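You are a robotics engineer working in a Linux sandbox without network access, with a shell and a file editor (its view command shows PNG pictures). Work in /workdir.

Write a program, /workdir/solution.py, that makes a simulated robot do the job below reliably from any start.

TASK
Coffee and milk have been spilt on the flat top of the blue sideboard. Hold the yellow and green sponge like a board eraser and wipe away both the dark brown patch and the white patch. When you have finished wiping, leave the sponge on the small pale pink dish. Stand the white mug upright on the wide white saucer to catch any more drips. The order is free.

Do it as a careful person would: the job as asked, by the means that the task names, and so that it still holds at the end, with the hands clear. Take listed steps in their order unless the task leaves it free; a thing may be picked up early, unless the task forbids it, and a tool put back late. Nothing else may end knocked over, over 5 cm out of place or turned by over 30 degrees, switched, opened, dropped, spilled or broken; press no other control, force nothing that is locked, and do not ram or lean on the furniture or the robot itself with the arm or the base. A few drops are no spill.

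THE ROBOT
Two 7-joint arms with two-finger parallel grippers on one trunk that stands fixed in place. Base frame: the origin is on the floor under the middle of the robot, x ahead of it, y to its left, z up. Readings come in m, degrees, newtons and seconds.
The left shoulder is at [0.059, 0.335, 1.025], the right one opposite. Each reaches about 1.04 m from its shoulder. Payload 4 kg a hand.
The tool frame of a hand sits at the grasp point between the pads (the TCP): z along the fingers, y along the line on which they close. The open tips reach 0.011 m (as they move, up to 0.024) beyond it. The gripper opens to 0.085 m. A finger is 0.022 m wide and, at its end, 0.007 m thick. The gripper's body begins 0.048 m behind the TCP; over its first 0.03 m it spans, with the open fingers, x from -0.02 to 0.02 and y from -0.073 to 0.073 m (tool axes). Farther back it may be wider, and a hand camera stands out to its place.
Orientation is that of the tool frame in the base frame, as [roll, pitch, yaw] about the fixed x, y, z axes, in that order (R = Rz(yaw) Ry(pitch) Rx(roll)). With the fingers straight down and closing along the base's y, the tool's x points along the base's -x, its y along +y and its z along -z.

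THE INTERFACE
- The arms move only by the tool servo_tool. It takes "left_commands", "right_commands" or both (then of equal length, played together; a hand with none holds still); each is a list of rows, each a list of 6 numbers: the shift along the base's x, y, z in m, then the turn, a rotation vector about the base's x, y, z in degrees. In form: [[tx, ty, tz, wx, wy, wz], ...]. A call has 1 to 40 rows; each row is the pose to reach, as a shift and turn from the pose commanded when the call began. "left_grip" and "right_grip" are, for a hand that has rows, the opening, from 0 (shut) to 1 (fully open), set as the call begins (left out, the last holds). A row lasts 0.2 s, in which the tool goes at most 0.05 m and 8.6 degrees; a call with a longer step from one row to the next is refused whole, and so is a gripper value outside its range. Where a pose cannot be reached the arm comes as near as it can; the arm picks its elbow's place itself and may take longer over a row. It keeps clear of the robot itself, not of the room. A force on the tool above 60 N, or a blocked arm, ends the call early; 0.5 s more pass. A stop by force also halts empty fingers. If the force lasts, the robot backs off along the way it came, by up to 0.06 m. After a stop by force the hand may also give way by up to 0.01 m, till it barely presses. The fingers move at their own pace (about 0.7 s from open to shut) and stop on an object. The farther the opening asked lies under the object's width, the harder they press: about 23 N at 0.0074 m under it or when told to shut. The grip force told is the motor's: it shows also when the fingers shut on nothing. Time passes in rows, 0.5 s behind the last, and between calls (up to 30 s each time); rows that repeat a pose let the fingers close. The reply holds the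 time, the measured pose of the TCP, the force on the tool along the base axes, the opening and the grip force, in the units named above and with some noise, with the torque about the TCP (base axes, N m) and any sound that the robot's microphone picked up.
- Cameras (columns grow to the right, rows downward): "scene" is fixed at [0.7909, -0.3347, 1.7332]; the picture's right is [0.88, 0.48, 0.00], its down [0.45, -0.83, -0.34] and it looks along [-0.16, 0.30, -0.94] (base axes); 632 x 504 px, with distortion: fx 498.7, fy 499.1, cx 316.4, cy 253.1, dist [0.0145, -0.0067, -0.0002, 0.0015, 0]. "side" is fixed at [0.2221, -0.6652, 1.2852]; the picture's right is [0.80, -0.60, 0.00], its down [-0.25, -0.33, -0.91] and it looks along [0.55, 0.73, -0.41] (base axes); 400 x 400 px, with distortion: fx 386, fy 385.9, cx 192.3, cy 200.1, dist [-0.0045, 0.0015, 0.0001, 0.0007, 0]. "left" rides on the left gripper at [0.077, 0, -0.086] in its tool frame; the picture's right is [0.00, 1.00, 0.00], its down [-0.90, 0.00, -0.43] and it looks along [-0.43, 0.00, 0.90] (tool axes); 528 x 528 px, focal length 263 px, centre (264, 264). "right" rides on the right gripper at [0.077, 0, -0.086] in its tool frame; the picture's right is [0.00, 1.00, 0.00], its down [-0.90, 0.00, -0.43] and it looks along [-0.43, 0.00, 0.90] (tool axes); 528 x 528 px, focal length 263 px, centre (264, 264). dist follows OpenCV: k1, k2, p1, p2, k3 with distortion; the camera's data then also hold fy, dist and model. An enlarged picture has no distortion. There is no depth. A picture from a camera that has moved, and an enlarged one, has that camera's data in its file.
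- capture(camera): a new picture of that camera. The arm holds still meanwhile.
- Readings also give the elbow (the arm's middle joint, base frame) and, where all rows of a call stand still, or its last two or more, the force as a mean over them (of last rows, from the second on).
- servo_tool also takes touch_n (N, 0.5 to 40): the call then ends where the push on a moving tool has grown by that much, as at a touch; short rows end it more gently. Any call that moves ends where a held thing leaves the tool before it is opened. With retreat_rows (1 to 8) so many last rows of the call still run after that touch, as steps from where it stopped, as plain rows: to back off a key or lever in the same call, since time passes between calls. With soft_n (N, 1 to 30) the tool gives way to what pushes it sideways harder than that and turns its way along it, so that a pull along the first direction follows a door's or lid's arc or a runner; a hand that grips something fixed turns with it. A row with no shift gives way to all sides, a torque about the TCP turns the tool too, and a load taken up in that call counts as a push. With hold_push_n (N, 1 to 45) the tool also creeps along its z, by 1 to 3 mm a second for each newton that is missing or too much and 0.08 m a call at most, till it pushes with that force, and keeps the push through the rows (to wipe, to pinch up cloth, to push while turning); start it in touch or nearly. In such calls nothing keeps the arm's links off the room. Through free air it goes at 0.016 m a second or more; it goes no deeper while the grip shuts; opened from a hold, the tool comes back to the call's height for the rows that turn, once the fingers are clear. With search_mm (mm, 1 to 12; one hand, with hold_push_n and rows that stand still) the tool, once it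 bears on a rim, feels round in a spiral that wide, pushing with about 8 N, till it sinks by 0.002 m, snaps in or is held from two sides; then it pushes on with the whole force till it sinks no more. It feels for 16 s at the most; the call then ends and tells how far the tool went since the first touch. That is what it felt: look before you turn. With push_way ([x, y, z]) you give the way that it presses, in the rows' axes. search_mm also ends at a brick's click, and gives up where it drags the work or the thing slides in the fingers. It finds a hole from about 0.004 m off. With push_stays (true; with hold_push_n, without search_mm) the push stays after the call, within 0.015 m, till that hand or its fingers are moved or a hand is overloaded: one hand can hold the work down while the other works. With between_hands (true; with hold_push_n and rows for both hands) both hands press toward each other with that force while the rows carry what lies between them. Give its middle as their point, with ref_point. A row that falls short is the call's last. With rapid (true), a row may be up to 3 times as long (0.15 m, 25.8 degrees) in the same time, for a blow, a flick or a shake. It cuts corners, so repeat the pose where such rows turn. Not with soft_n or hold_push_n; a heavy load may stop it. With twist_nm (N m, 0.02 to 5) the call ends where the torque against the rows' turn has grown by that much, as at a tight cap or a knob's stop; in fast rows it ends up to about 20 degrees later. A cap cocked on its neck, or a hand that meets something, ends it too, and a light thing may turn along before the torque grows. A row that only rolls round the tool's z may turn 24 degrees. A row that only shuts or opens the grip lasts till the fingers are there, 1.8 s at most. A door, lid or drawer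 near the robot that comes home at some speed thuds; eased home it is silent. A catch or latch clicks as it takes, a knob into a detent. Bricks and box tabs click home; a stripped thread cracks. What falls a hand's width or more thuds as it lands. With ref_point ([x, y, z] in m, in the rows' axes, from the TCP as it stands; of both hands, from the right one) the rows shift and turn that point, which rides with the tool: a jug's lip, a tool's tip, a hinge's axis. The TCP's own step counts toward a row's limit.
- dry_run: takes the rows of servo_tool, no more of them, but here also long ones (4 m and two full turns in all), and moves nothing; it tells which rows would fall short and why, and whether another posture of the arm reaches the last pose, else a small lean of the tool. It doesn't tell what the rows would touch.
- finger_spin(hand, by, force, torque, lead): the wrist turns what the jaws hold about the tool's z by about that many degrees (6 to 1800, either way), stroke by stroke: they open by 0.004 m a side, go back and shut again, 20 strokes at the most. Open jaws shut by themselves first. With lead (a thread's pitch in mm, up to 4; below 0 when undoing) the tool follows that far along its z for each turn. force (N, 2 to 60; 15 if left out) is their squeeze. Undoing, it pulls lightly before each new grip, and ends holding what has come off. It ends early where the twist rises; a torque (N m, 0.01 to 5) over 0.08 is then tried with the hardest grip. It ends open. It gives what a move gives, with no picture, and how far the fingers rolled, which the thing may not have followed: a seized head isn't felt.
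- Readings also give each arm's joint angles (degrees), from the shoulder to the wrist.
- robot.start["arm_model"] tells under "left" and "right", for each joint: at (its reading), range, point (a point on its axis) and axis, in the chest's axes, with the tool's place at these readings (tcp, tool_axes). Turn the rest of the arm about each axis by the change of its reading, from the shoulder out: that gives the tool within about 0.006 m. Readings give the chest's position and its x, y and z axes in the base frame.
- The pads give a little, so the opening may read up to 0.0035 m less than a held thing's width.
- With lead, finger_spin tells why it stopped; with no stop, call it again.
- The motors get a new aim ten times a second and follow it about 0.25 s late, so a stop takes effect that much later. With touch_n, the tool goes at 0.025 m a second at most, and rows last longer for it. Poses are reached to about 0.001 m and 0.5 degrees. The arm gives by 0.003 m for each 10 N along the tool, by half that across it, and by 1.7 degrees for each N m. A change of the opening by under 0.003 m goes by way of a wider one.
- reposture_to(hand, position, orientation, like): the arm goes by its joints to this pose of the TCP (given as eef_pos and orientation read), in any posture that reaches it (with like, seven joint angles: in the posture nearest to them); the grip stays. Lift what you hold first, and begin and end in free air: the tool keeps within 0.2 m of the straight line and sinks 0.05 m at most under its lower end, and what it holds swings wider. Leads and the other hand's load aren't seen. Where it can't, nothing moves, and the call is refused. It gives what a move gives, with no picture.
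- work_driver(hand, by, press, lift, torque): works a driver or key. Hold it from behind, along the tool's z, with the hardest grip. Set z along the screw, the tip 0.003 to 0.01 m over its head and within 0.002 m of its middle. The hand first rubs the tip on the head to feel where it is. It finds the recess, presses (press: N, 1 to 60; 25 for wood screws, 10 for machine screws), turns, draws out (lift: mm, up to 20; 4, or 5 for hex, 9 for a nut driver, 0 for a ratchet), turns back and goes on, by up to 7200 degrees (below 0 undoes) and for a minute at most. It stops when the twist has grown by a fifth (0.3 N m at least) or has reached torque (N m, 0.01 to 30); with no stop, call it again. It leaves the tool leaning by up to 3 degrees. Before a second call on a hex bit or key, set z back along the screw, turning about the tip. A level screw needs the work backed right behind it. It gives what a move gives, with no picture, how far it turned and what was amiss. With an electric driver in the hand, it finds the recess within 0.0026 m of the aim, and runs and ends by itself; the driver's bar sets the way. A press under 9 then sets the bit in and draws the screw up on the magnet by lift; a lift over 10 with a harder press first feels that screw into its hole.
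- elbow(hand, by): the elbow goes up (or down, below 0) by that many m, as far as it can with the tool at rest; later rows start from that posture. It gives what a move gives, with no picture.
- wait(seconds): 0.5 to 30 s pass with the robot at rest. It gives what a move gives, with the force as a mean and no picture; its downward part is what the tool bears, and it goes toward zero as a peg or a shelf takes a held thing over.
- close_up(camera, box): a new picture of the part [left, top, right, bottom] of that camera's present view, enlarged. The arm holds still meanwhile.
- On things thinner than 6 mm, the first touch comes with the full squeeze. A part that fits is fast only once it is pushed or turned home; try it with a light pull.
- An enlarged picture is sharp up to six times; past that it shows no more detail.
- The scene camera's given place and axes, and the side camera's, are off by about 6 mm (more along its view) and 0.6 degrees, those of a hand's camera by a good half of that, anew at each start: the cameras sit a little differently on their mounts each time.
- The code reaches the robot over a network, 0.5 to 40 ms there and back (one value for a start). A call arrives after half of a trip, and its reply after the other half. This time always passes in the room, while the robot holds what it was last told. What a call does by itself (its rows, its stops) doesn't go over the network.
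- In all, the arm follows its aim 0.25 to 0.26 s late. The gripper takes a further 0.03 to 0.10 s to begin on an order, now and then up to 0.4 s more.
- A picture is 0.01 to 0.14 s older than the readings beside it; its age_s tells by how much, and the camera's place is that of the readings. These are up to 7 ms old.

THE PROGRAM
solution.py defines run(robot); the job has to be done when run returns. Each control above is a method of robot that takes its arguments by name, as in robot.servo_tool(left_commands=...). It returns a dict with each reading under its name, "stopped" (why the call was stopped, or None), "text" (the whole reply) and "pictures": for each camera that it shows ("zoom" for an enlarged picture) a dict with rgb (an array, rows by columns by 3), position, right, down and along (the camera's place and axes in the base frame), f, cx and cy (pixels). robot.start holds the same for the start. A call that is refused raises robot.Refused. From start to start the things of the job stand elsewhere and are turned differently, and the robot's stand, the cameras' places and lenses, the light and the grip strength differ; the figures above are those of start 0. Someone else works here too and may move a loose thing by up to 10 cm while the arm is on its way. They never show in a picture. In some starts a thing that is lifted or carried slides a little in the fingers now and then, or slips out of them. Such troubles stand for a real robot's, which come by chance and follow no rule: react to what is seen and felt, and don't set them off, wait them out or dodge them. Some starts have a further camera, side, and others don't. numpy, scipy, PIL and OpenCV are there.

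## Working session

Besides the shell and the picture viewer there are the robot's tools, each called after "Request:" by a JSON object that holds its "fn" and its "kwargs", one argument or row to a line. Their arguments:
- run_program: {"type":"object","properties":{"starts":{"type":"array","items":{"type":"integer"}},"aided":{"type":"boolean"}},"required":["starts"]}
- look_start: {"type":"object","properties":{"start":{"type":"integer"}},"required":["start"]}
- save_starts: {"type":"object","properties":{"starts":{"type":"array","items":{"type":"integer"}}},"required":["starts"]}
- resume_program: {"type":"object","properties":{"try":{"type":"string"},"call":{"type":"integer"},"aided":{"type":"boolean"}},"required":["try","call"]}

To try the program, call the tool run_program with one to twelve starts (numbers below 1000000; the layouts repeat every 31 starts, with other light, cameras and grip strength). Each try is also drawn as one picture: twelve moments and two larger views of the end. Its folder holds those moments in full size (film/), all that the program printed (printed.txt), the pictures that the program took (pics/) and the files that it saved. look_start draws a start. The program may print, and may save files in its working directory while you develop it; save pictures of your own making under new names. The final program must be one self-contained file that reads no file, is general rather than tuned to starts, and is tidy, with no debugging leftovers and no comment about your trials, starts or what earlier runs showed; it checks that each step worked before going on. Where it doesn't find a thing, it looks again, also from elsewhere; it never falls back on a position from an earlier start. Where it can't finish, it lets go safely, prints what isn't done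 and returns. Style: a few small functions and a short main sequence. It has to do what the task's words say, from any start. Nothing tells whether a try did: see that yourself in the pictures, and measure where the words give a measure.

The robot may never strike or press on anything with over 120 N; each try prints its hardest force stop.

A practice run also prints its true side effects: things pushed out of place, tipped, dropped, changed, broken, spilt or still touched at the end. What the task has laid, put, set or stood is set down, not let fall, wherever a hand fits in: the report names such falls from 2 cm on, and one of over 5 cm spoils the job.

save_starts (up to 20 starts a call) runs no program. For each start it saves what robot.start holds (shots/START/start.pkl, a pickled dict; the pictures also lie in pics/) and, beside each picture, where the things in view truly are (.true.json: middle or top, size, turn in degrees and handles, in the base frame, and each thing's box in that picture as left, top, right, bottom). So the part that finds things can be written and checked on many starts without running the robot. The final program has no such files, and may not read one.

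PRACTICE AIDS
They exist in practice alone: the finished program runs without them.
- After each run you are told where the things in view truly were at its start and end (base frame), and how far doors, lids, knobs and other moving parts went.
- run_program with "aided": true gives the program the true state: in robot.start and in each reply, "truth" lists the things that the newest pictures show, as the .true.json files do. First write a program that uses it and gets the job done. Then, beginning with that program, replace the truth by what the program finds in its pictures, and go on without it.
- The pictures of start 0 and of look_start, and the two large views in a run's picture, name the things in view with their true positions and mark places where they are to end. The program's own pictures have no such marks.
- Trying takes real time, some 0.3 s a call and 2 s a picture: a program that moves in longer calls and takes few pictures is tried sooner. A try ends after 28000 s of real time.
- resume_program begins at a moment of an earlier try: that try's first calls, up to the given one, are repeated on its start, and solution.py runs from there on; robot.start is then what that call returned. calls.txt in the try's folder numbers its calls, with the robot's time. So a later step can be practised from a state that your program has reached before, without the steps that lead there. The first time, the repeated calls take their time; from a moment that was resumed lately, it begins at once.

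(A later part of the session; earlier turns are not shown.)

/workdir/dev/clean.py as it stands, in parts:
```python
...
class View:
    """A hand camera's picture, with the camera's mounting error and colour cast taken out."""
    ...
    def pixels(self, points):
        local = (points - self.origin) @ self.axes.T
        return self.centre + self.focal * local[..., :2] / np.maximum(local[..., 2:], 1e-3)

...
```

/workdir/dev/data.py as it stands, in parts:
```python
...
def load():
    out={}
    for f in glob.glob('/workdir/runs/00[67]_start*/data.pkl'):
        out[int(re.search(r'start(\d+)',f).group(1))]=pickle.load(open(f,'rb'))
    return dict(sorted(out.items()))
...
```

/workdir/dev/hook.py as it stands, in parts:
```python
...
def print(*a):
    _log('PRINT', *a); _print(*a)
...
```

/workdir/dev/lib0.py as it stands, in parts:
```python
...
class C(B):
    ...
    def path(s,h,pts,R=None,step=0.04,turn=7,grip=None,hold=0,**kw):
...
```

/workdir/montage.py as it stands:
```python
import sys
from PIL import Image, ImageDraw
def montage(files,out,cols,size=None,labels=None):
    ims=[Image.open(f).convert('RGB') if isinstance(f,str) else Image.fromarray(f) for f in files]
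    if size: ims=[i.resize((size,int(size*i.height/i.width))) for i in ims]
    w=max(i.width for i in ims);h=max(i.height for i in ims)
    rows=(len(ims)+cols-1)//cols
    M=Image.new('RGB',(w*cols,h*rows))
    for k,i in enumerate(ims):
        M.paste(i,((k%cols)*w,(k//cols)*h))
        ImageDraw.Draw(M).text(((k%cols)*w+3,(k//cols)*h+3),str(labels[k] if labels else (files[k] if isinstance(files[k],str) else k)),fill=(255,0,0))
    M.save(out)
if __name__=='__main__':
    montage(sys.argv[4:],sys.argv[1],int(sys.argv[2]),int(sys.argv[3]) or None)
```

```bash
cd /workdir && cut -c1-260 runs/008_start0/log.txt | head -190
```

```text
  #1 t 4.2 l 18  [0.4338, 0.1519, 1.1202] [-179.9, 0.0, -90.1] F [0.2, -0.6, -0.4] T [0.01, 0.0, 0.01] w 0.0852 0.1  |  
  #2 t 8.3 r 18  [0.4223, -0.1812, 1.1198] [180.0, 0.1, 89.8] F [-0.5, 0.3, 0.3] T [-0.01, 0.0, 0.02] w 0.085 0.1  |  
> let_go
< let_go 0.0s 
> survey
  #3 t 12.4 r 18  [0.5889, -0.2213, 1.1671] [180.0, -28.0, 0.0] F [0.0, 0.3, -0.2] T [0.03, -0.01, -0.02] w 0.085 0.1  |  
  #4 t 16.5 l 18  [0.5914, 0.2193, 1.1681] [180.0, -28.0, 0.0] F [-0.7, 0.0, 0.4] T [-0.01, 0.01, -0.05] w 0.0852 0.0  |  
  #5 capture {'camera': 'left'}
    view 0 {'sponge': [0.684, -0.175, 0.816, None, None], 'l dish': [0.831, -0.312, 0.814, 166.0, 0], 'te mug': [0.842, 0.133, 0.849, 102.0, 0], 'saucer': [0.851, -0.111, 0.81, 156.0, 0], 'ue box': [0.729, 0.402, 0.836, -72.0, 0]}
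  #6 capture {'camera': 'right'}
    view 1 {'sponge': [0.684, -0.175, 0.816, None, None], 'l dish': [0.831, -0.312, 0.814, 166.0, 0], 'te mug': [0.842, 0.133, 0.849, 102.0, 0], 'saucer': [0.851, -0.111, 0.81, 156.0, 0], 'ue box': [0.729, 0.402, 0.836, -72.0, 0]}
       sponge [ 0.685 -0.179  0.793 95.779] 0.72
       sponge [ 0.683 -0.174  0.794 96.474] 0.81
    locate sponge True [ 0.684 -0.175  0.794 96.474]
       mug [  0.845   0.116   0.8   -24.133] 0.68
       mug [ 0.843  0.116  0.8   56.18 ] 0.65
    locate mug True [  0.844   0.116   0.8   102.   ]
       saucer [  0.853  -0.112   0.8   -54.481] 0.87
       saucer [ 0.85  -0.109  0.8   25.584] 0.85
    locate saucer True [ 0.851 -0.11   0.8   25.584]
       dish [ 0.788  0.344  0.8   36.541] 0.40
       dish [  0.837  -0.313   0.8   -22.8  ] 0.78
    locate dish True [  0.837  -0.313   0.8   -22.8  ]
< survey 2.6s ({'sponge': array([ 0.684, -0.175,  0.794, 96.474]), 'mug': array([  0.844,   0.116,   0.8  , 102.   ]), 'saucer': array([ 0.851, -0.11 ,  0.8  , 25.584]), 'dish': array([  0.837,  -0.313,   0.8  , -22.8  ])}, [(array([0.67, 0.11]), 527), (array(
> stained
< stained 0.0s True
> stained
< stained 0.0s True
> is_seated
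< is_seated 0.0s False
> take
> plan_grasp
  #7 dry every row is in reach
< plan_grasp 0.9s ('right', array([ 0.844,  0.116,  0.883,  0.   , 65.   , 60.   ]))
  #8 t 22.3 l 9  [0.5705, 0.475, 1.1704] [-180.0, -28.1, -14.8] F [0.1, 0.4, 0.4] T [0.02, -0.02, 0.01] w 0.0852 0.0  |  
  #9 t 25.6 r 14  [0.7978, 0.028, 0.95] [179.7, -65.0, 60.5] F [0.0, -0.3, 0.3] T [-0.03, 0.01, 0.02] w 0.085 0.0  |  
  #10 t 26.7 r 3  [0.794, 0.03, 0.9499] [179.7, -65.0, 60.0] F [-0.7, 0.4, 0.3] T [-0.02, 0.05, 0.01] w 0.085 0.0  |  
  #11 capture {'camera': 'right'}
    view 2 {'sponge': [0.684, -0.175, 0.816, None, None], 'l dish': [0.831, -0.312, 0.814, 166.0, 0], 'te mug': [0.842, 0.133, 0.849, 102.0, 0], 'saucer': [0.851, -0.111, 0.81, 156.0, 0], 'ue box': [0.729, 0.402, 0.836, -72.0, 0], 'drawer': [0.674, 0.05, 0.63,
       mug [ 0.845  0.114  0.8   58.788] 0.69
    locate mug True [  0.845   0.114   0.8   102.   ]
> plan_grasp
  #12 dry every row is in reach
< plan_grasp 0.6s ('right', array([ 0.845,  0.114,  0.883,  0.   , 65.   , 60.   ]))
  #13 t 28.9 r 5  [0.8171, 0.0686, 0.9084] [179.8, -65.0, 60.4] F [-1.0, -0.7, -0.3] T [0.02, 0.01, -0.01] w 0.085 0.0  |  
  #14 capture {'camera': 'right'}
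    view 3 {'sponge': [0.684, -0.175, 0.816, None, None], 'l dish': [0.831, -0.312, 0.814, 166.0, 0], 'te mug': [0.842, 0.133, 0.849, 102.0, 0], 'saucer': [0.851, -0.111, 0.81, 156.0, 0], 'ue box': [0.729, 0.402, 0.836, -72.0, 0], 'drawer': [0.674, 0.05, 0.63,
       mug [ 0.845  0.115  0.8   58.925] 0.68
    locate mug True [  0.845   0.115   0.8   102.   ]
  #15 t 30.1 r 3  [0.8223, 0.0758, 0.9049] [-179.5, -65.2, 59.5] F [0.4, 0.5, -0.1] T [-0.02, -0.02, -0.03] w 0.085 0.1  |  
  #16 t 33.0 r 8 {'touch_n': 4} [0.8438, 0.1154, 0.8819] [179.6, -64.9, 60.4] F [-0.5, 0.0, -1.6] T [0.0, 0.02, -0.01] w 0.085 0.0  |  
  #17 t 34.9 r 6 {'right_grip': 0.7764705882352941} [0.8442, 0.115, 0.8824] [179.5, -64.9, 60.5] F [1.0, -1.2, 2.2] T [-0.01, -0.01, 0.0] w 0.0773 22.9  |  
< take 1.7s 
> hover
> plan_seat
< plan_seat 0.0s [ 0.851 -0.11   0.889  0.    65.    20.   ]
> plan_carry
< plan_carry 0.3s [[ 0.844  0.115  0.913 -0.5   64.9   60.5  ] [ 0.848  0.002  0.913 -0.25  64.95  40.25 ] [ 0.851 -0.11   0.913  0.    65.    20.   ]]
  #18 t 36.3 l 3  [0.5692, 0.475, 1.1695] [-180.0, -28.1, -14.8] F [-0.3, 0.2, 0.9] T [-0.01, 0.03, 0.02] w 0.0852 0.1  |  
  #19 t 40.4 r 18  [0.848, -0.1096, 0.9132] [-179.0, -65.0, 19.1] F [-0.5, -0.4, -3.5] T [-0.04, 0.01, 0.02] w 0.0773 23.4  |  
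  #20 t 41.5 r 3  [0.8526, -0.1111, 0.9117] [179.8, -65.0, 20.3] F [-0.4, -0.3, -2.3] T [-0.05, 0.0, -0.01] w 0.0773 23.0  |  
  #21 t 43.6 l 8  [0.5712, 0.2484, 1.1718] [180.0, -28.1, -15.3] F [-0.9, -0.1, 1.4] T [0.04, 0.01, 0.01] w 0.0852 0.1  |  
  #22 t 44.7 l 3  [0.5689, 0.2509, 1.1698] [179.6, -27.7, -14.7] F [0.2, 1.0, -0.2] T [0.0, -0.03, -0.05] w 0.0852 0.1  |  
  #23 capture {'camera': 'left'}
    view 4 {'sponge': [0.684, -0.175, 0.816, None, None], 'l dish': [0.831, -0.312, 0.814, 166.0, 0], 'te mug': [0.863, -0.094, 0.878, 63.0, 0], 'saucer': [0.851, -0.111, 0.81, 156.0, 0], 'ue box': [0.729, 0.402, 0.836, -72.0, 0], 'drawer': [0.674, 0.05, 0.63,
       saucer [  0.851  -0.111   0.8   -54.051] 0.74
    locate saucer True [  0.851  -0.111   0.8   -54.051]
< hover 0.4s 
  #24 t 46.7 r 7 {'touch_n': 3} [0.8533, -0.1116, 0.8889] [179.7, -65.1, 20.3] F [-0.3, 0.2, -1.5] T [-0.03, -0.04, -0.01] w 0.0773 22.9 stopped in row 5 (right hand): the force on the tool changed by as much as was asked; the commanded pose now lies on the ro
> let_go
  #25 t 47.7 r 4 {'touch_n': 3} [0.8539, -0.1116, 0.8886] [179.7, -65.3, 20.4] F [0.9, 0.3, -0.5] T [0.0, -0.11, 0.03] w 0.0773 23.2 stopped in row 2 (right hand): the force on the tool changed by as much as was asked; the commanded pose now lies on the row's 
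  #26 t 49.6 r 6 {'right_grip': 1.0} [0.8538, -0.1118, 0.8881] [179.6, -65.0, 20.4] F [-0.5, -0.5, -0.1] T [0.0, 0.01, 0.04] w 0.0852 0.0  |  
  #27 t 52.3 r 11  [0.759, -0.1443, 0.9517] [179.6, -65.0, 20.4] F [0.0, -0.6, -0.5] T [0.01, -0.03, 0.01] w 0.0852 0.1  |  
  #28 t 53.4 r 3  [0.7599, -0.146, 0.9493] [179.6, -65.0, 20.4] F [-0.6, -1.1, 0.6] T [-0.02, 0.01, -0.02] w 0.0852 0.0  |  
< let_go 0.0s 
> survey
  #29 t 54.9 l 5  [0.5905, 0.2191, 1.1677] [179.9, -28.0, 0.1] F [-0.2, 0.5, 0.5] T [0.0, 0.05, 0.0] w 0.0852 0.1  |  
  #30 t 57.7 r 10  [0.5884, -0.2192, 1.1684] [-180.0, -28.1, -0.2] F [-0.2, 0.2, -0.1] T [0.02, 0.0, -0.02] w 0.0852 0.0  |  
  #31 capture {'camera': 'left'}
    view 5 {'sponge': [0.684, -0.175, 0.816, None, None], 'l dish': [0.831, -0.312, 0.814, 166.0, 0], 'te mug': [0.864, -0.094, 0.855, 63.0, 0], 'saucer': [0.851, -0.111, 0.81, 156.0, 0], 'ue box': [0.729, 0.402, 0.836, -72.0, 0], 'drawer': [0.674, 0.05, 0.63,
  #32 capture {'camera': 'right'}
    view 6 {'sponge': [0.684, -0.175, 0.816, None, None], 'l dish': [0.831, -0.312, 0.814, 166.0, 0], 'te mug': [0.864, -0.094, 0.855, 63.0, 0], 'saucer': [0.851, -0.111, 0.81, 156.0, 0], 'ue box': [0.729, 0.402, 0.836, -72.0, 0], 'drawer': [0.674, 0.05, 0.63,
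       sponge [  0.685  -0.178   0.794 -84.424] 0.82
       sponge [ 0.682 -0.173  0.795 96.357] 0.83
    locate sponge True [ 0.683 -0.175  0.795 96.357]
       mug [  0.858  -0.115   0.8   -54.016] 0.52
       mug [ 0.856 -0.108  0.8   25.015] 0.54
    locate mug True [ 0.857 -0.111  0.8   66.   ]
       saucer [  0.849  -0.112   0.8   -54.826] 0.85
       saucer [ 0.849 -0.109  0.8   25.272] 0.84
    locate saucer True [ 0.849 -0.11   0.8   25.272]
       dish [ 0.79   0.344  0.8   36.068] 0.39
       dish [  0.838  -0.312   0.8   -22.812] 0.78
    locate dish True [  0.838  -0.312   0.8   -22.812]
< survey 1.4s ({'sponge': array([ 0.683, -0.175,  0.795, 96.357]), 'mug': array([ 0.857, -0.111,  0.8  , 66.   ]), 'saucer': array([ 0.849, -0.11 ,  0.8  , 25.272]), 'dish': array([  0.838,  -0.312,   0.8  , -22.812])}, [(array([0.669, 0.11 ]), 526), (array([ 
> stained
< stained 0.0s True
> stained
< stained 0.0s True
> is_seated
< is_seated 0.0s True
> take
> plan_grasp
  #33 dry every row is in reach
< plan_grasp 1.4s ('right', array([ 0.683, -0.175,  0.832,  0.   , 30.   , 96.357]))
  #34 t 62.0 l 5  [0.5687, 0.1869, 1.1712] [-179.8, -28.1, -15.1] F [-0.4, 0.5, 0.1] T [0.0, 0.01, -0.03] w 0.0852 0.1  |  
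  #35 t 63.1 l 3  [0.571, 0.1837, 1.1702] [179.8, -27.7, -14.9] F [-0.1, -0.2, -0.2] T [0.0, -0.01, -0.01] w 0.0852 0.1  |  
  #36 t 67.4 r 19  [0.6927, -0.2329, 0.9504] [-180.0, -29.9, 96.6] F [0.1, -0.3, 0.1] T [0.0, 0.02, 0.01] w 0.0852 0.0  |  
  #37 t 68.5 r 3  [0.6885, -0.2298, 0.9504] [-180.0, -29.9, 96.1] F [-0.1, 0.1, 0.2] T [0.01, 0.0, 0.03] w 0.0852 0.0  |  
  #38 capture {'camera': 'right'}
    view 7 {'sponge': [0.684, -0.175, 0.816, None, None], 'l dish': [0.831, -0.312, 0.814, 166.0, 0], 'te mug': [0.864, -0.094, 0.855, 63.0, 0], 'saucer': [0.851, -0.111, 0.81, 156.0, 0], 'ue box': [0.729, 0.402, 0.836, -72.0, 0], 'drawer': [0.674, 0.05, 0.63,
       sponge [ 0.684 -0.177  0.804 96.336] 0.91
    locate sponge True [ 0.684 -0.177  0.804 96.336]
> plan_grasp
  #39 dry every row is in reach
< plan_grasp 0.7s ('right', array([ 0.684, -0.177,  0.832,  0.   , 30.   , 96.336]))
  #40 t 70.7 r 5  [0.688, -0.2052, 0.8857] [180.0, -29.9, 96.6] F [0.6, 0.3, 0.1] T [-0.02, 0.02, 0.04] w 0.0852 0.0  |  
  #41 t 71.8 r 3  [0.6867, -0.2067, 0.8837] [-179.9, -30.2, 96.3] F [-0.5, -0.2, -0.4] T [-0.01, -0.02, -0.02] w 0.0852 0.1  |  
  #42 capture {'camera': 'right'}
    view 8 {'sponge': [0.684, -0.175, 0.816, None, None], 'l dish': [0.831, -0.312, 0.814, 166.0, 0], 'te mug': [0.864, -0.094, 0.855, 63.0, 0], 'saucer': [0.851, -0.111, 0.81, 156.0, 0], 'ue box': [0.729, 0.402, 0.836, -72.0, 0], 'drawer': [0.674, 0.05, 0.63,
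       sponge [  0.684  -0.176   0.804 -83.577] 0.91
    locate sponge True [  0.684  -0.176   0.804 -83.577]
  #43 t 73.0 r 3  [0.6865, -0.2011, 0.8751] [-179.9, -30.2, 96.2] F [0.1, 0.3, 0.2] T [-0.01, 0.02, -0.01] w 0.0852 0.0  |  
  #44 t 75.9 r 7 {'touch_n': 4} [0.6828, -0.1759, 0.8304] [-180.0, -29.7, 96.3] F [-0.1, 0.9, 0.1] T [-0.01, -0.01, 0.0] w 0.0852 0.0  |  
  #45 t 78.2 r 6 {'right_grip': 0.4823529411764706} [0.6841, -0.1766, 0.8334] [179.5, -29.7, 96.5] F [-1.0, -0.8, 4.7] T [0.0, 0.02, 0.01] w 0.0431 7.5  |  
< take 2.3s 
> scrub
> plan_strokes
< plan_strokes 0.4s [[ 0.693  0.068  0.832  0.    30.    40.   ] [ 0.629  0.144  0.832  0.    30.    40.   ] [ 0.7    0.075  0.832  0.    30.    40.   ] [ 0.637  0.15   0.832  0.    30.    40.   ] [ 0.708  0.081  0.832  0.    30.    40.   ] [ 0.645  0.157  0.8
> plan_carry
< plan_carry 0.3s [[ 0.684 -0.177  0.852 -0.5   29.7   96.5  ] [ 0.688 -0.054  0.852 -0.25  29.85  68.25 ] [ 0.693  0.068  0.852  0.    30.    40.   ]]
  #46 t 81.2 l 9  [0.5722, 0.427, 1.1685] [180.0, -27.9, -15.0] F [0.3, 0.5, -0.6] T [-0.01, 0.0, -0.01] w 0.0852 0.1  |  
  #47 t 82.3 l 3  [0.569, 0.4287, 1.171] [-179.6, -28.3, -15.1] F [0.5, 0.2, 0.0] T [-0.05, 0.04, -0.01] w 0.0852 0.0  |  
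  #48 t 87.4 r 23  [0.6927, 0.0705, 0.8497] [-179.8, -30.3, 40.1] F [0.5, 0.3, 0.0] T [0.0, 0.02, 0.02] w 0.043 4.9  |  
  #49 t 88.5 r 3  [0.6926, 0.0678, 0.8515] [-179.7, -29.8, 39.5] F [1.0, 0.4, -0.7] T [0.01, 0.0, 0.0] w 0.043 5.0  |  
  #50 t 90.0 r 6 {'touch_n': 2} [0.6915, 0.0665, 0.8371] [-179.7, -29.8, 39.5] F [-0.1, -0.3, 1.9] T [-0.02, 0.0, 0.0] w 0.0434 5.6 stopped in row 3 (right hand): the force on the tool changed by as much as was asked; the commanded pose now lies on the row's l
  #51 t 96.7 r 31 {'hold_push_n': 6, 'push_way': [0, 0, -1]} [0.6928, 0.1012, 0.8308] [179.6, -30.5, 40.2] F [1.5, -1.7, 7.2] T [-0.05, -0.08, -0.04] w 0.0436 7.1  |  
  #52 t 103.4 r 31 {'hold_push_n': 6, 'push_way': [0, 0, -1]} [0.6583, 0.1274, 0.8309] [179.6, -30.5, 40.2] F [2.5, -2.2, 5.8] T [-0.02, -0.06, -0.02] w 0.0436 7.4  |  
  #53 t 109.9 r 30 {'hold_push_n': 6, 'push_way': [0, 0, -1]} [0.6325, 0.1415, 0.8305] [179.6, -30.5, 40.1] F [1.9, -1.6, 5.5] T [-0.06, -0.08, -0.01] w 0.0441 7.4  |  
  #54 t 116.4 r 30 {'hold_push_n': 6, 'push_way': [0, 0, -1]} [0.6481, 0.1553, 0.8306] [179.7, -30.5, 40.1] F [2.0, -2.5, 6.2] T [-0.07, -0.08, 0.03] w 0.0435 7.6  |  
< scrub 0.8s 
> scrub
> plan_strokes
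< plan_strokes 0.5s [[ 0.672 -0.091  0.832  0.    30.    20.   ] [ 0.642 -0.01   0.832  0.    30.    20.   ] [ 0.681 -0.088  0.832  0.    30.    20.   ] [ 0.651 -0.007  0.832  0.    30.    20.   ] [ 0.69  -0.085  0.832  0.    30.    20.   ] [ 0.661 -0.004  0.8
> plan_carry
< plan_carry 0.2s [[ 0.648  0.155  0.852 -0.3   30.5   40.1  ] [ 0.66   0.032  0.852 -0.15  30.25  30.05 ] [ 0.672 -0.091  0.852  0.    30.    20.   ]]
  #55 t 118.7 l 5  [0.5709, 0.5157, 1.1709] [-179.9, -28.0, -15.1] F [-0.3, -0.8, 0.1] T [0.01, -0.01, 0.03] w 0.0852 0.0  |  
  #56 t 122.8 r 18  [0.6684, -0.0896, 0.8488] [-179.8, -29.5, 20.3] F [0.1, 0.5, -0.5] T [0.05, 0.01, 0.01] w 0.0426 5.4  |  
  #57 t 123.9 r 3  [0.6716, -0.0925, 0.8515] [179.7, -30.1, 20.1] F [0.2, 0.0, -1.1] T [-0.03, 0.01, 0.0] w 0.0426 6.0  |  
  #58 t 125.4 r 6 {'touch_n': 2} [0.6729, -0.0936, 0.8374] [179.7, -30.1, 20.1] F [-0.4, 0.3, 2.1] T [0.01, 0.05, 0.0] w 0.0431 5.5 stopped in row 3 (right hand): the force on the tool changed by as much as was asked; the commanded pose now lies on the row's l
  #59 t 132.9 r 35 {'hold_push_n': 6, 'push_way': [0, 0, -1]} [0.668, -0.0586, 0.8308] [-179.3, -30.4, 19.8] F [0.0, 3.5, 5.9] T [0.09, 0.0, 0.03] w 0.0434 7.2  |  
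  #60 t 140.4 r 35 {'hold_push_n': 6, 'push_way': [0, 0, -1]} [0.6661, -0.0437, 0.831] [-179.3, -30.4, 19.8] F [-0.2, 2.6, 6.4] T [0.11, -0.02, 0.01] w 0.0434 7.0  |  
  #61 t 147.9 r 35 {'hold_push_n': 6, 'push_way': [0, 0, -1]} [0.6633, -0.0055, 0.8306] [-180.0, -30.4, 19.8] F [2.0, -3.3, 6.2] T [-0.08, -0.04, 0.0] w 0.0442 7.8  |  
< scrub 0.9s 
> hover
> plan_seat
< plan_seat 0.0s [  0.838  -0.312   0.858   0.     30.    -10.   ]
> plan_carry
< plan_carry 0.4s [[  0.663  -0.005   0.852   0.     30.4    19.8  ] [  0.717  -0.178   0.859   0.     30.2     4.9  ] [  0.838  -0.312   0.873   0.     30.    -10.   ]]
  #62 t 150.3 l 7  [0.5676, 0.3568, 1.1703] [-179.9, -28.0, -15.1] F [-0.8, 0.3, -0.3] T [-0.03, 0.02, -0.03] w 0.0852 0.1  |  
  #63 t 151.4 l 3  [0.5704, 0.354, 1.1692] [-179.9, -28.0, -15.1] F [0.0, 0.4, 0.1] T [0.02, 0.05, -0.03] w 0.0852 0.3  |  
  #64 t 156.7 r 24  [0.8362, -0.3096, 0.8674] [-179.9, -29.4, -10.0] F [-0.4, -0.2, 0.5] T [0.01, -0.02, -0.01] w 0.0428 5.5  |  
  #65 t 157.8 r 3  [0.8375, -0.3121, 0.8745] [-180.0, -30.2, -9.9] F [0.5, 0.1, -0.1] T [-0.01, 0.02, 0.01] w 0.0428 5.9  |  
  #66 t 160.3 l 10  [0.5692, 0.0486, 1.1716] [179.9, -27.9, -14.9] F [0.1, -0.2, 0.0] T [0.02, 0.01, -0.01] w 0.0852 0.0  |  
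  #67 capture {'camera': 'left'}
    view 9 {'sponge': [0.841, -0.313, 0.853, None, None], 'l dish': [0.831, -0.312, 0.814, 166.0, 0], 'te mug': [0.864, -0.094, 0.855, 63.0, 0], 'saucer': [0.851, -0.111, 0.81, 156.0, 0], 'ue box': [0.729, 0.402, 0.836, -72.0, 0], 'drawer': [0.674, 0.05, 0.394
       dish [  0.828  -0.31    0.8   -56.307] 0.50
    locate dish False [  0.838  -0.312   0.8   -22.812]
> put_aside
> plan_seat
< plan_seat 4.5s [ 0.73   0.02   0.832  0.    30.    50.   ]
> plan_carry
< plan_carry 0.5s [[ 0.838 -0.312  0.889  0.    30.2   -9.9  ] [ 0.645 -0.191  0.868  0.    30.1   20.05 ] [ 0.73   0.02   0.852  0.    30.    50.   ]]
  #68 t 168.1 l 11  [0.5721, 0.3778, 1.168] [179.9, -28.0, -14.9] F [-0.7, -0.1, 0.3] T [-0.01, -0.02, 0.0] w 0.0852 0.0  |  
  #69 t 169.2 l 3  [0.5698, 0.3795, 1.1708] [179.9, -28.0, -14.9] F [-0.7, 1.2, -0.6] T [-0.05, -0.01, -0.02] w 0.0852 0.1  |  
  #70 t 175.1 r 27  [0.729, 0.0195, 0.8525] [-179.6, -30.0, 49.8] F [-0.1, 0.1, 0.1] T [-0.01, -0.02, -0.03] w 0.0428 5.6  |  
PRINT Setback: the sponge has to be taken anew
> let_go
  #71 t 176.7 r 6 {'touch_n': 2} [0.7294, 0.0192, 0.8374] [-179.6, -30.0, 49.8] F [0.1, 0.0, 1.1] T [-0.04, 0.01, 0.01] w 0.0434 6.1 stopped in row 4 (right hand): the force on the tool changed by as much as was asked; the commanded pose now lies on the row's 
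  #72 t 178.8 r 6 {'right_grip': 1.0} [0.7289, 0.0194, 0.837] [-179.6, -30.0, 49.8] F [0.3, -0.2, -0.7] T [0.02, -0.01, 0.0] w 0.0848 0.1  |  
  #73 t 181.5 r 11  [0.6941, -0.0223, 0.9498] [-179.6, -29.9, 49.8] F [0.3, 0.0, -0.2] T [-0.01, -0.05, -0.02] w 0.0848 0.0  |  
< let_go 0.0s 
> survey
  #74 t 183.4 l 7  [0.5899, 0.2211, 1.1686] [180.0, -28.2, 0.1] F [0.3, 0.4, -0.7] T [0.0, -0.01, 0.0] w 0.0852 0.1  |  
  #75 t 186.1 r 11  [0.588, -0.2214, 1.1632] [179.7, -27.9, 0.1] F [0.1, 0.3, -0.1] T [0.0, -0.04, 0.0] w 0.0848 0.0  |  
  #76 t 187.2 r 3  [0.5912, -0.2194, 1.1688] [179.7, -27.9, 0.2] F [-1.1, -0.7, 0.4] T [-0.05, -0.01, 0.01] w 0.0848 0.2  |  
  #77 capture {'camera': 'left'}
    view 10 {'sponge': [0.73, 0.021, 0.816, None, None], 'l dish': [0.831, -0.312, 0.814, 166.0, 0], 'te mug': [0.864, -0.094, 0.855, 63.0, 0], 'saucer': [0.851, -0.111, 0.81, 156.0, 0], 'ue box': [0.729, 0.402, 0.836, -72.0, 0], 'drawer': [0.674, 0.05, 0.394,
  #78 capture {'camera': 'right'}
    view 11 {'sponge': [0.73, 0.021, 0.816, None, None], 'l dish': [0.831, -0.312, 0.814, 166.0, 0], 'te mug': [0.864, -0.094, 0.855, 63.0, 0], 'saucer': [0.851, -0.111, 0.81, 156.0, 0], 'ue box': [0.729, 0.402, 0.836, -72.0, 0], 'drawer': [0.674, 0.05, 0.394,
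```

View /workdir/runs/008_start11/film.png

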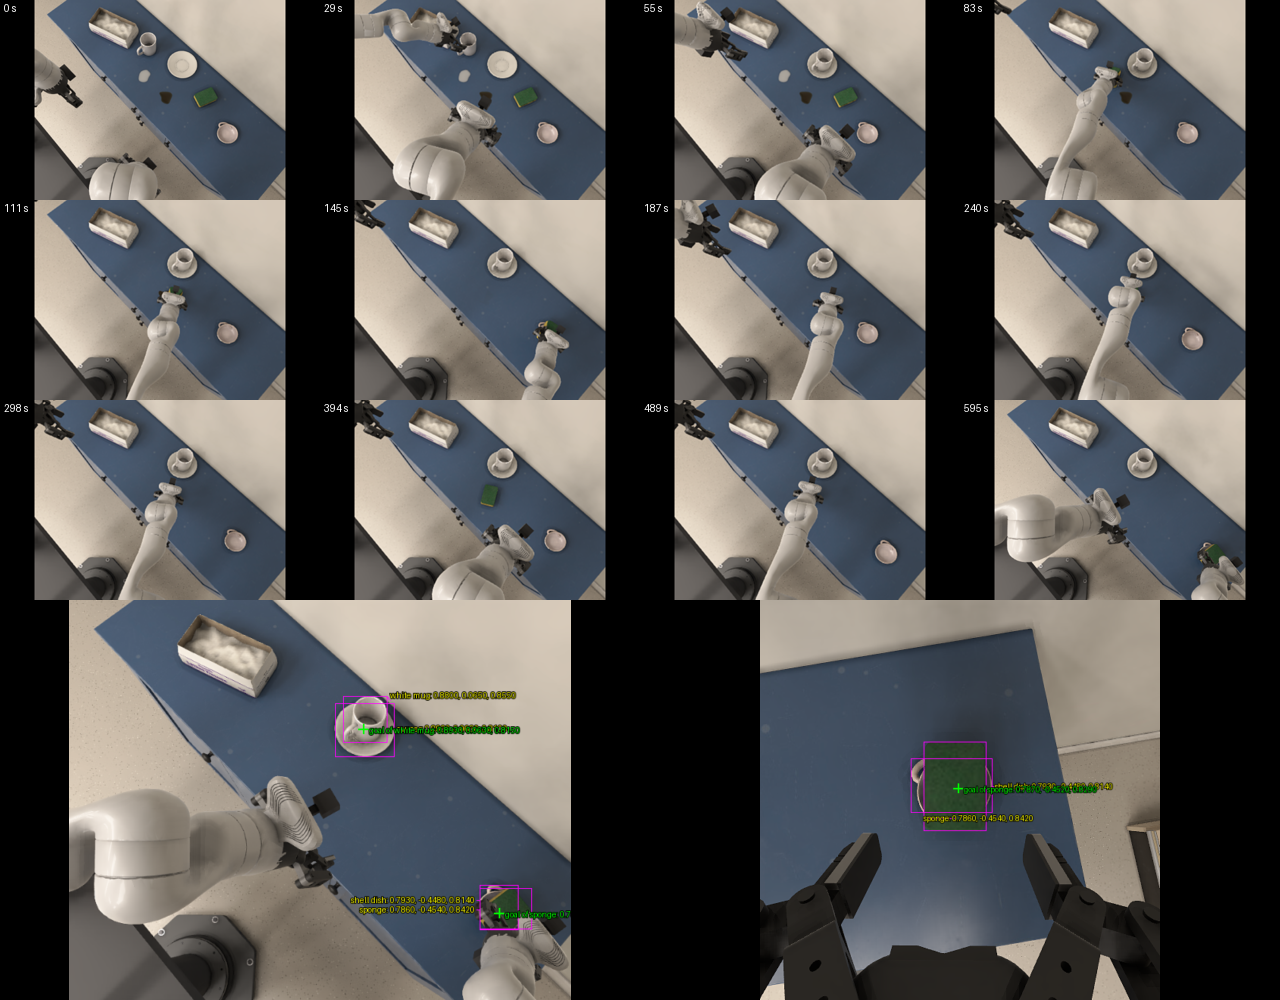

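```bash
cd /workdir && grep -m2 "stopped in" runs/008_start0/log.txt | cut -c170-; grep -A2 "dish \[" runs/008_start0/log.txt | grep "dish \[" | sed -n '5,40p' | tr -s ' ' | tr '\n' ';'; cat > dev/vw.py <<'EOF'
import sys,pickle; sys.path.insert(0,'/workdir'); sys.path.insert(0,'/workdir/dev')
from clean import *
from montage import montage
np.set_printoptions(precision=3,suppress=True,linewidth=220)
def views(run):
    R=pickle.load(open(f'/workdir/runs/{run}/views.pkl','rb')); out=[]
    for r in R:
        v=View(r['picture'],r['shift'],r['white']); v.rgb=r['picture']['rgb']; v.truth=r['truth']; out.append(v)
    return out
def crop(v,P,r,size=400):
    u=v.pixels(np.array(P,float)); k=v.focal*r/np.linalg.norm(np.array(P)-v.origin)
    M=np.array([[size/(2*k),0,-(u[0]-k)*size/(2*k)],[0,size/(2*k),-(u[1]-k)*size/(2*k)]])
    return cv2.warpAffine(v.rgb,M,(size,size),flags=cv2.INTER_CUBIC)
if __name__=='__main__':
    V=views(sys.argv[1]); ids=[int(a) for a in sys.argv[2:]] or range(len(V))
    montage([V[i].rgb for i in ids],'/workdir/m0.png',4 if len(ids)<=12 else 6,None if len(ids)<=3 else (420 if len(ids)<=12 else 300),list(ids))
EOF
cat > /tmp/a.py <<'EOF'
import sys; sys.path.insert(0,'/workdir/dev')
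from vw import *
A=views('008_start0'); B=views('008_start11'); print(len(A),len(B))
ims=[A[4].rgb,A[9].rgb,B[9].rgb,A[-8].rgb[:300,130:430], crop(A[9],[.67,.03,.8],.16),crop(B[9],[.72,.08,.8],.16),crop(A[9],[.84,-.31,.83],.1),crop(A[-7],[.83,-.31,.83],.1)]
montage(ims,'/workdir/m0.png',4,450)
EOF
python3 /tmp/a.py
```

```text
he force on the tool changed by as much as was asked; the commanded pose now lies on the row's line, as far along as the tool got |  
orce on the tool changed by as much as was asked; the commanded pose now lies on the row's line, as far along as the tool got |  
 dish [ 0.828 -0.31 0.8 -56.307] 0.50; dish [ 0.789 0.345 0.8 35.681] 0.39; dish [ 0.838 -0.313 0.8 -23.36 ] 0.79; dish [ 0.827 -0.311 0.8 -56.444] 0.48; dish [ 0.789 0.344 0.8 36.064] 0.39; dish [ 0.838 -0.313 0.8 -22.884] 0.78; dish [ 0.828 -0.31 0.8 -56.133] 0.50; dish [ 0.789 0.344 0.8 35.821] 0.38; dish [ 0.838 -0.313 0.8 -23.027] 0.78; dish [ 0.828 -0.309 0.8 -56.17 ] 0.50; dish [ 0.829 -0.309 0.8 -56.485] 0.51; dish [ 0.79 0.344 0.8 36.172] 0.38; dish [ 0.836 -0.313 0.8 -23.208] 0.42; dish [ 0.721 0.46 0.8 59.145] 0.35; dish [ 0.874 -0.132 0.8 40.827] 0.39; dish [ 0.794 0.35 0.8 53.882] 0.37; dish [ 0.85 -0.143 0.8 -3.454] 0.35; dish [ 0.795 0.342 0.8 14.403] 0.35; dish [ 0.853 -0.143 0.8 24.187] 0.38; dish [ 0.789 0.345 0.8 36.233] 0.38; dish [ 0.838 -0.313 0.8 -23.074] 0.45; dish [ 0.827 -0.086 0.8 -65.994] 0.36; dish [ 0.872 -0.133 0.8 40.957] 0.38; dish [ 0.792 0.348 0.8 53.836] 0.37; dish [ 0.849 -0.143 0.8 -3.214] 0.36; dish [ 0.795 0.344 0.8 14.055] 0.34; dish [ 0.838 -0.312 0.8 -6.547] 0.45; dish [ 0.905 -0.185 0.8 -54.288] 0.45; dish [ 0.859 -0.141 0.8 17.907] 0.37; dish [ 0.722 0.458 0.8 58.395] 0.36; dish [ 0.873 -0.133 0.8 40.772] 0.38; dish [ 0.793 0.347 0.8 53.809] 0.37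; dish [ 0.848 -0.142 0.8 -3.014] 0.35; dish [ 0.793 0.342 0.8 14.173] 0.36; dish [ 0.838 -0.312 0.8 -6.304] 0.44; dish [ 0.789 0.344 0.8 35.739] 0.39;66 50
```

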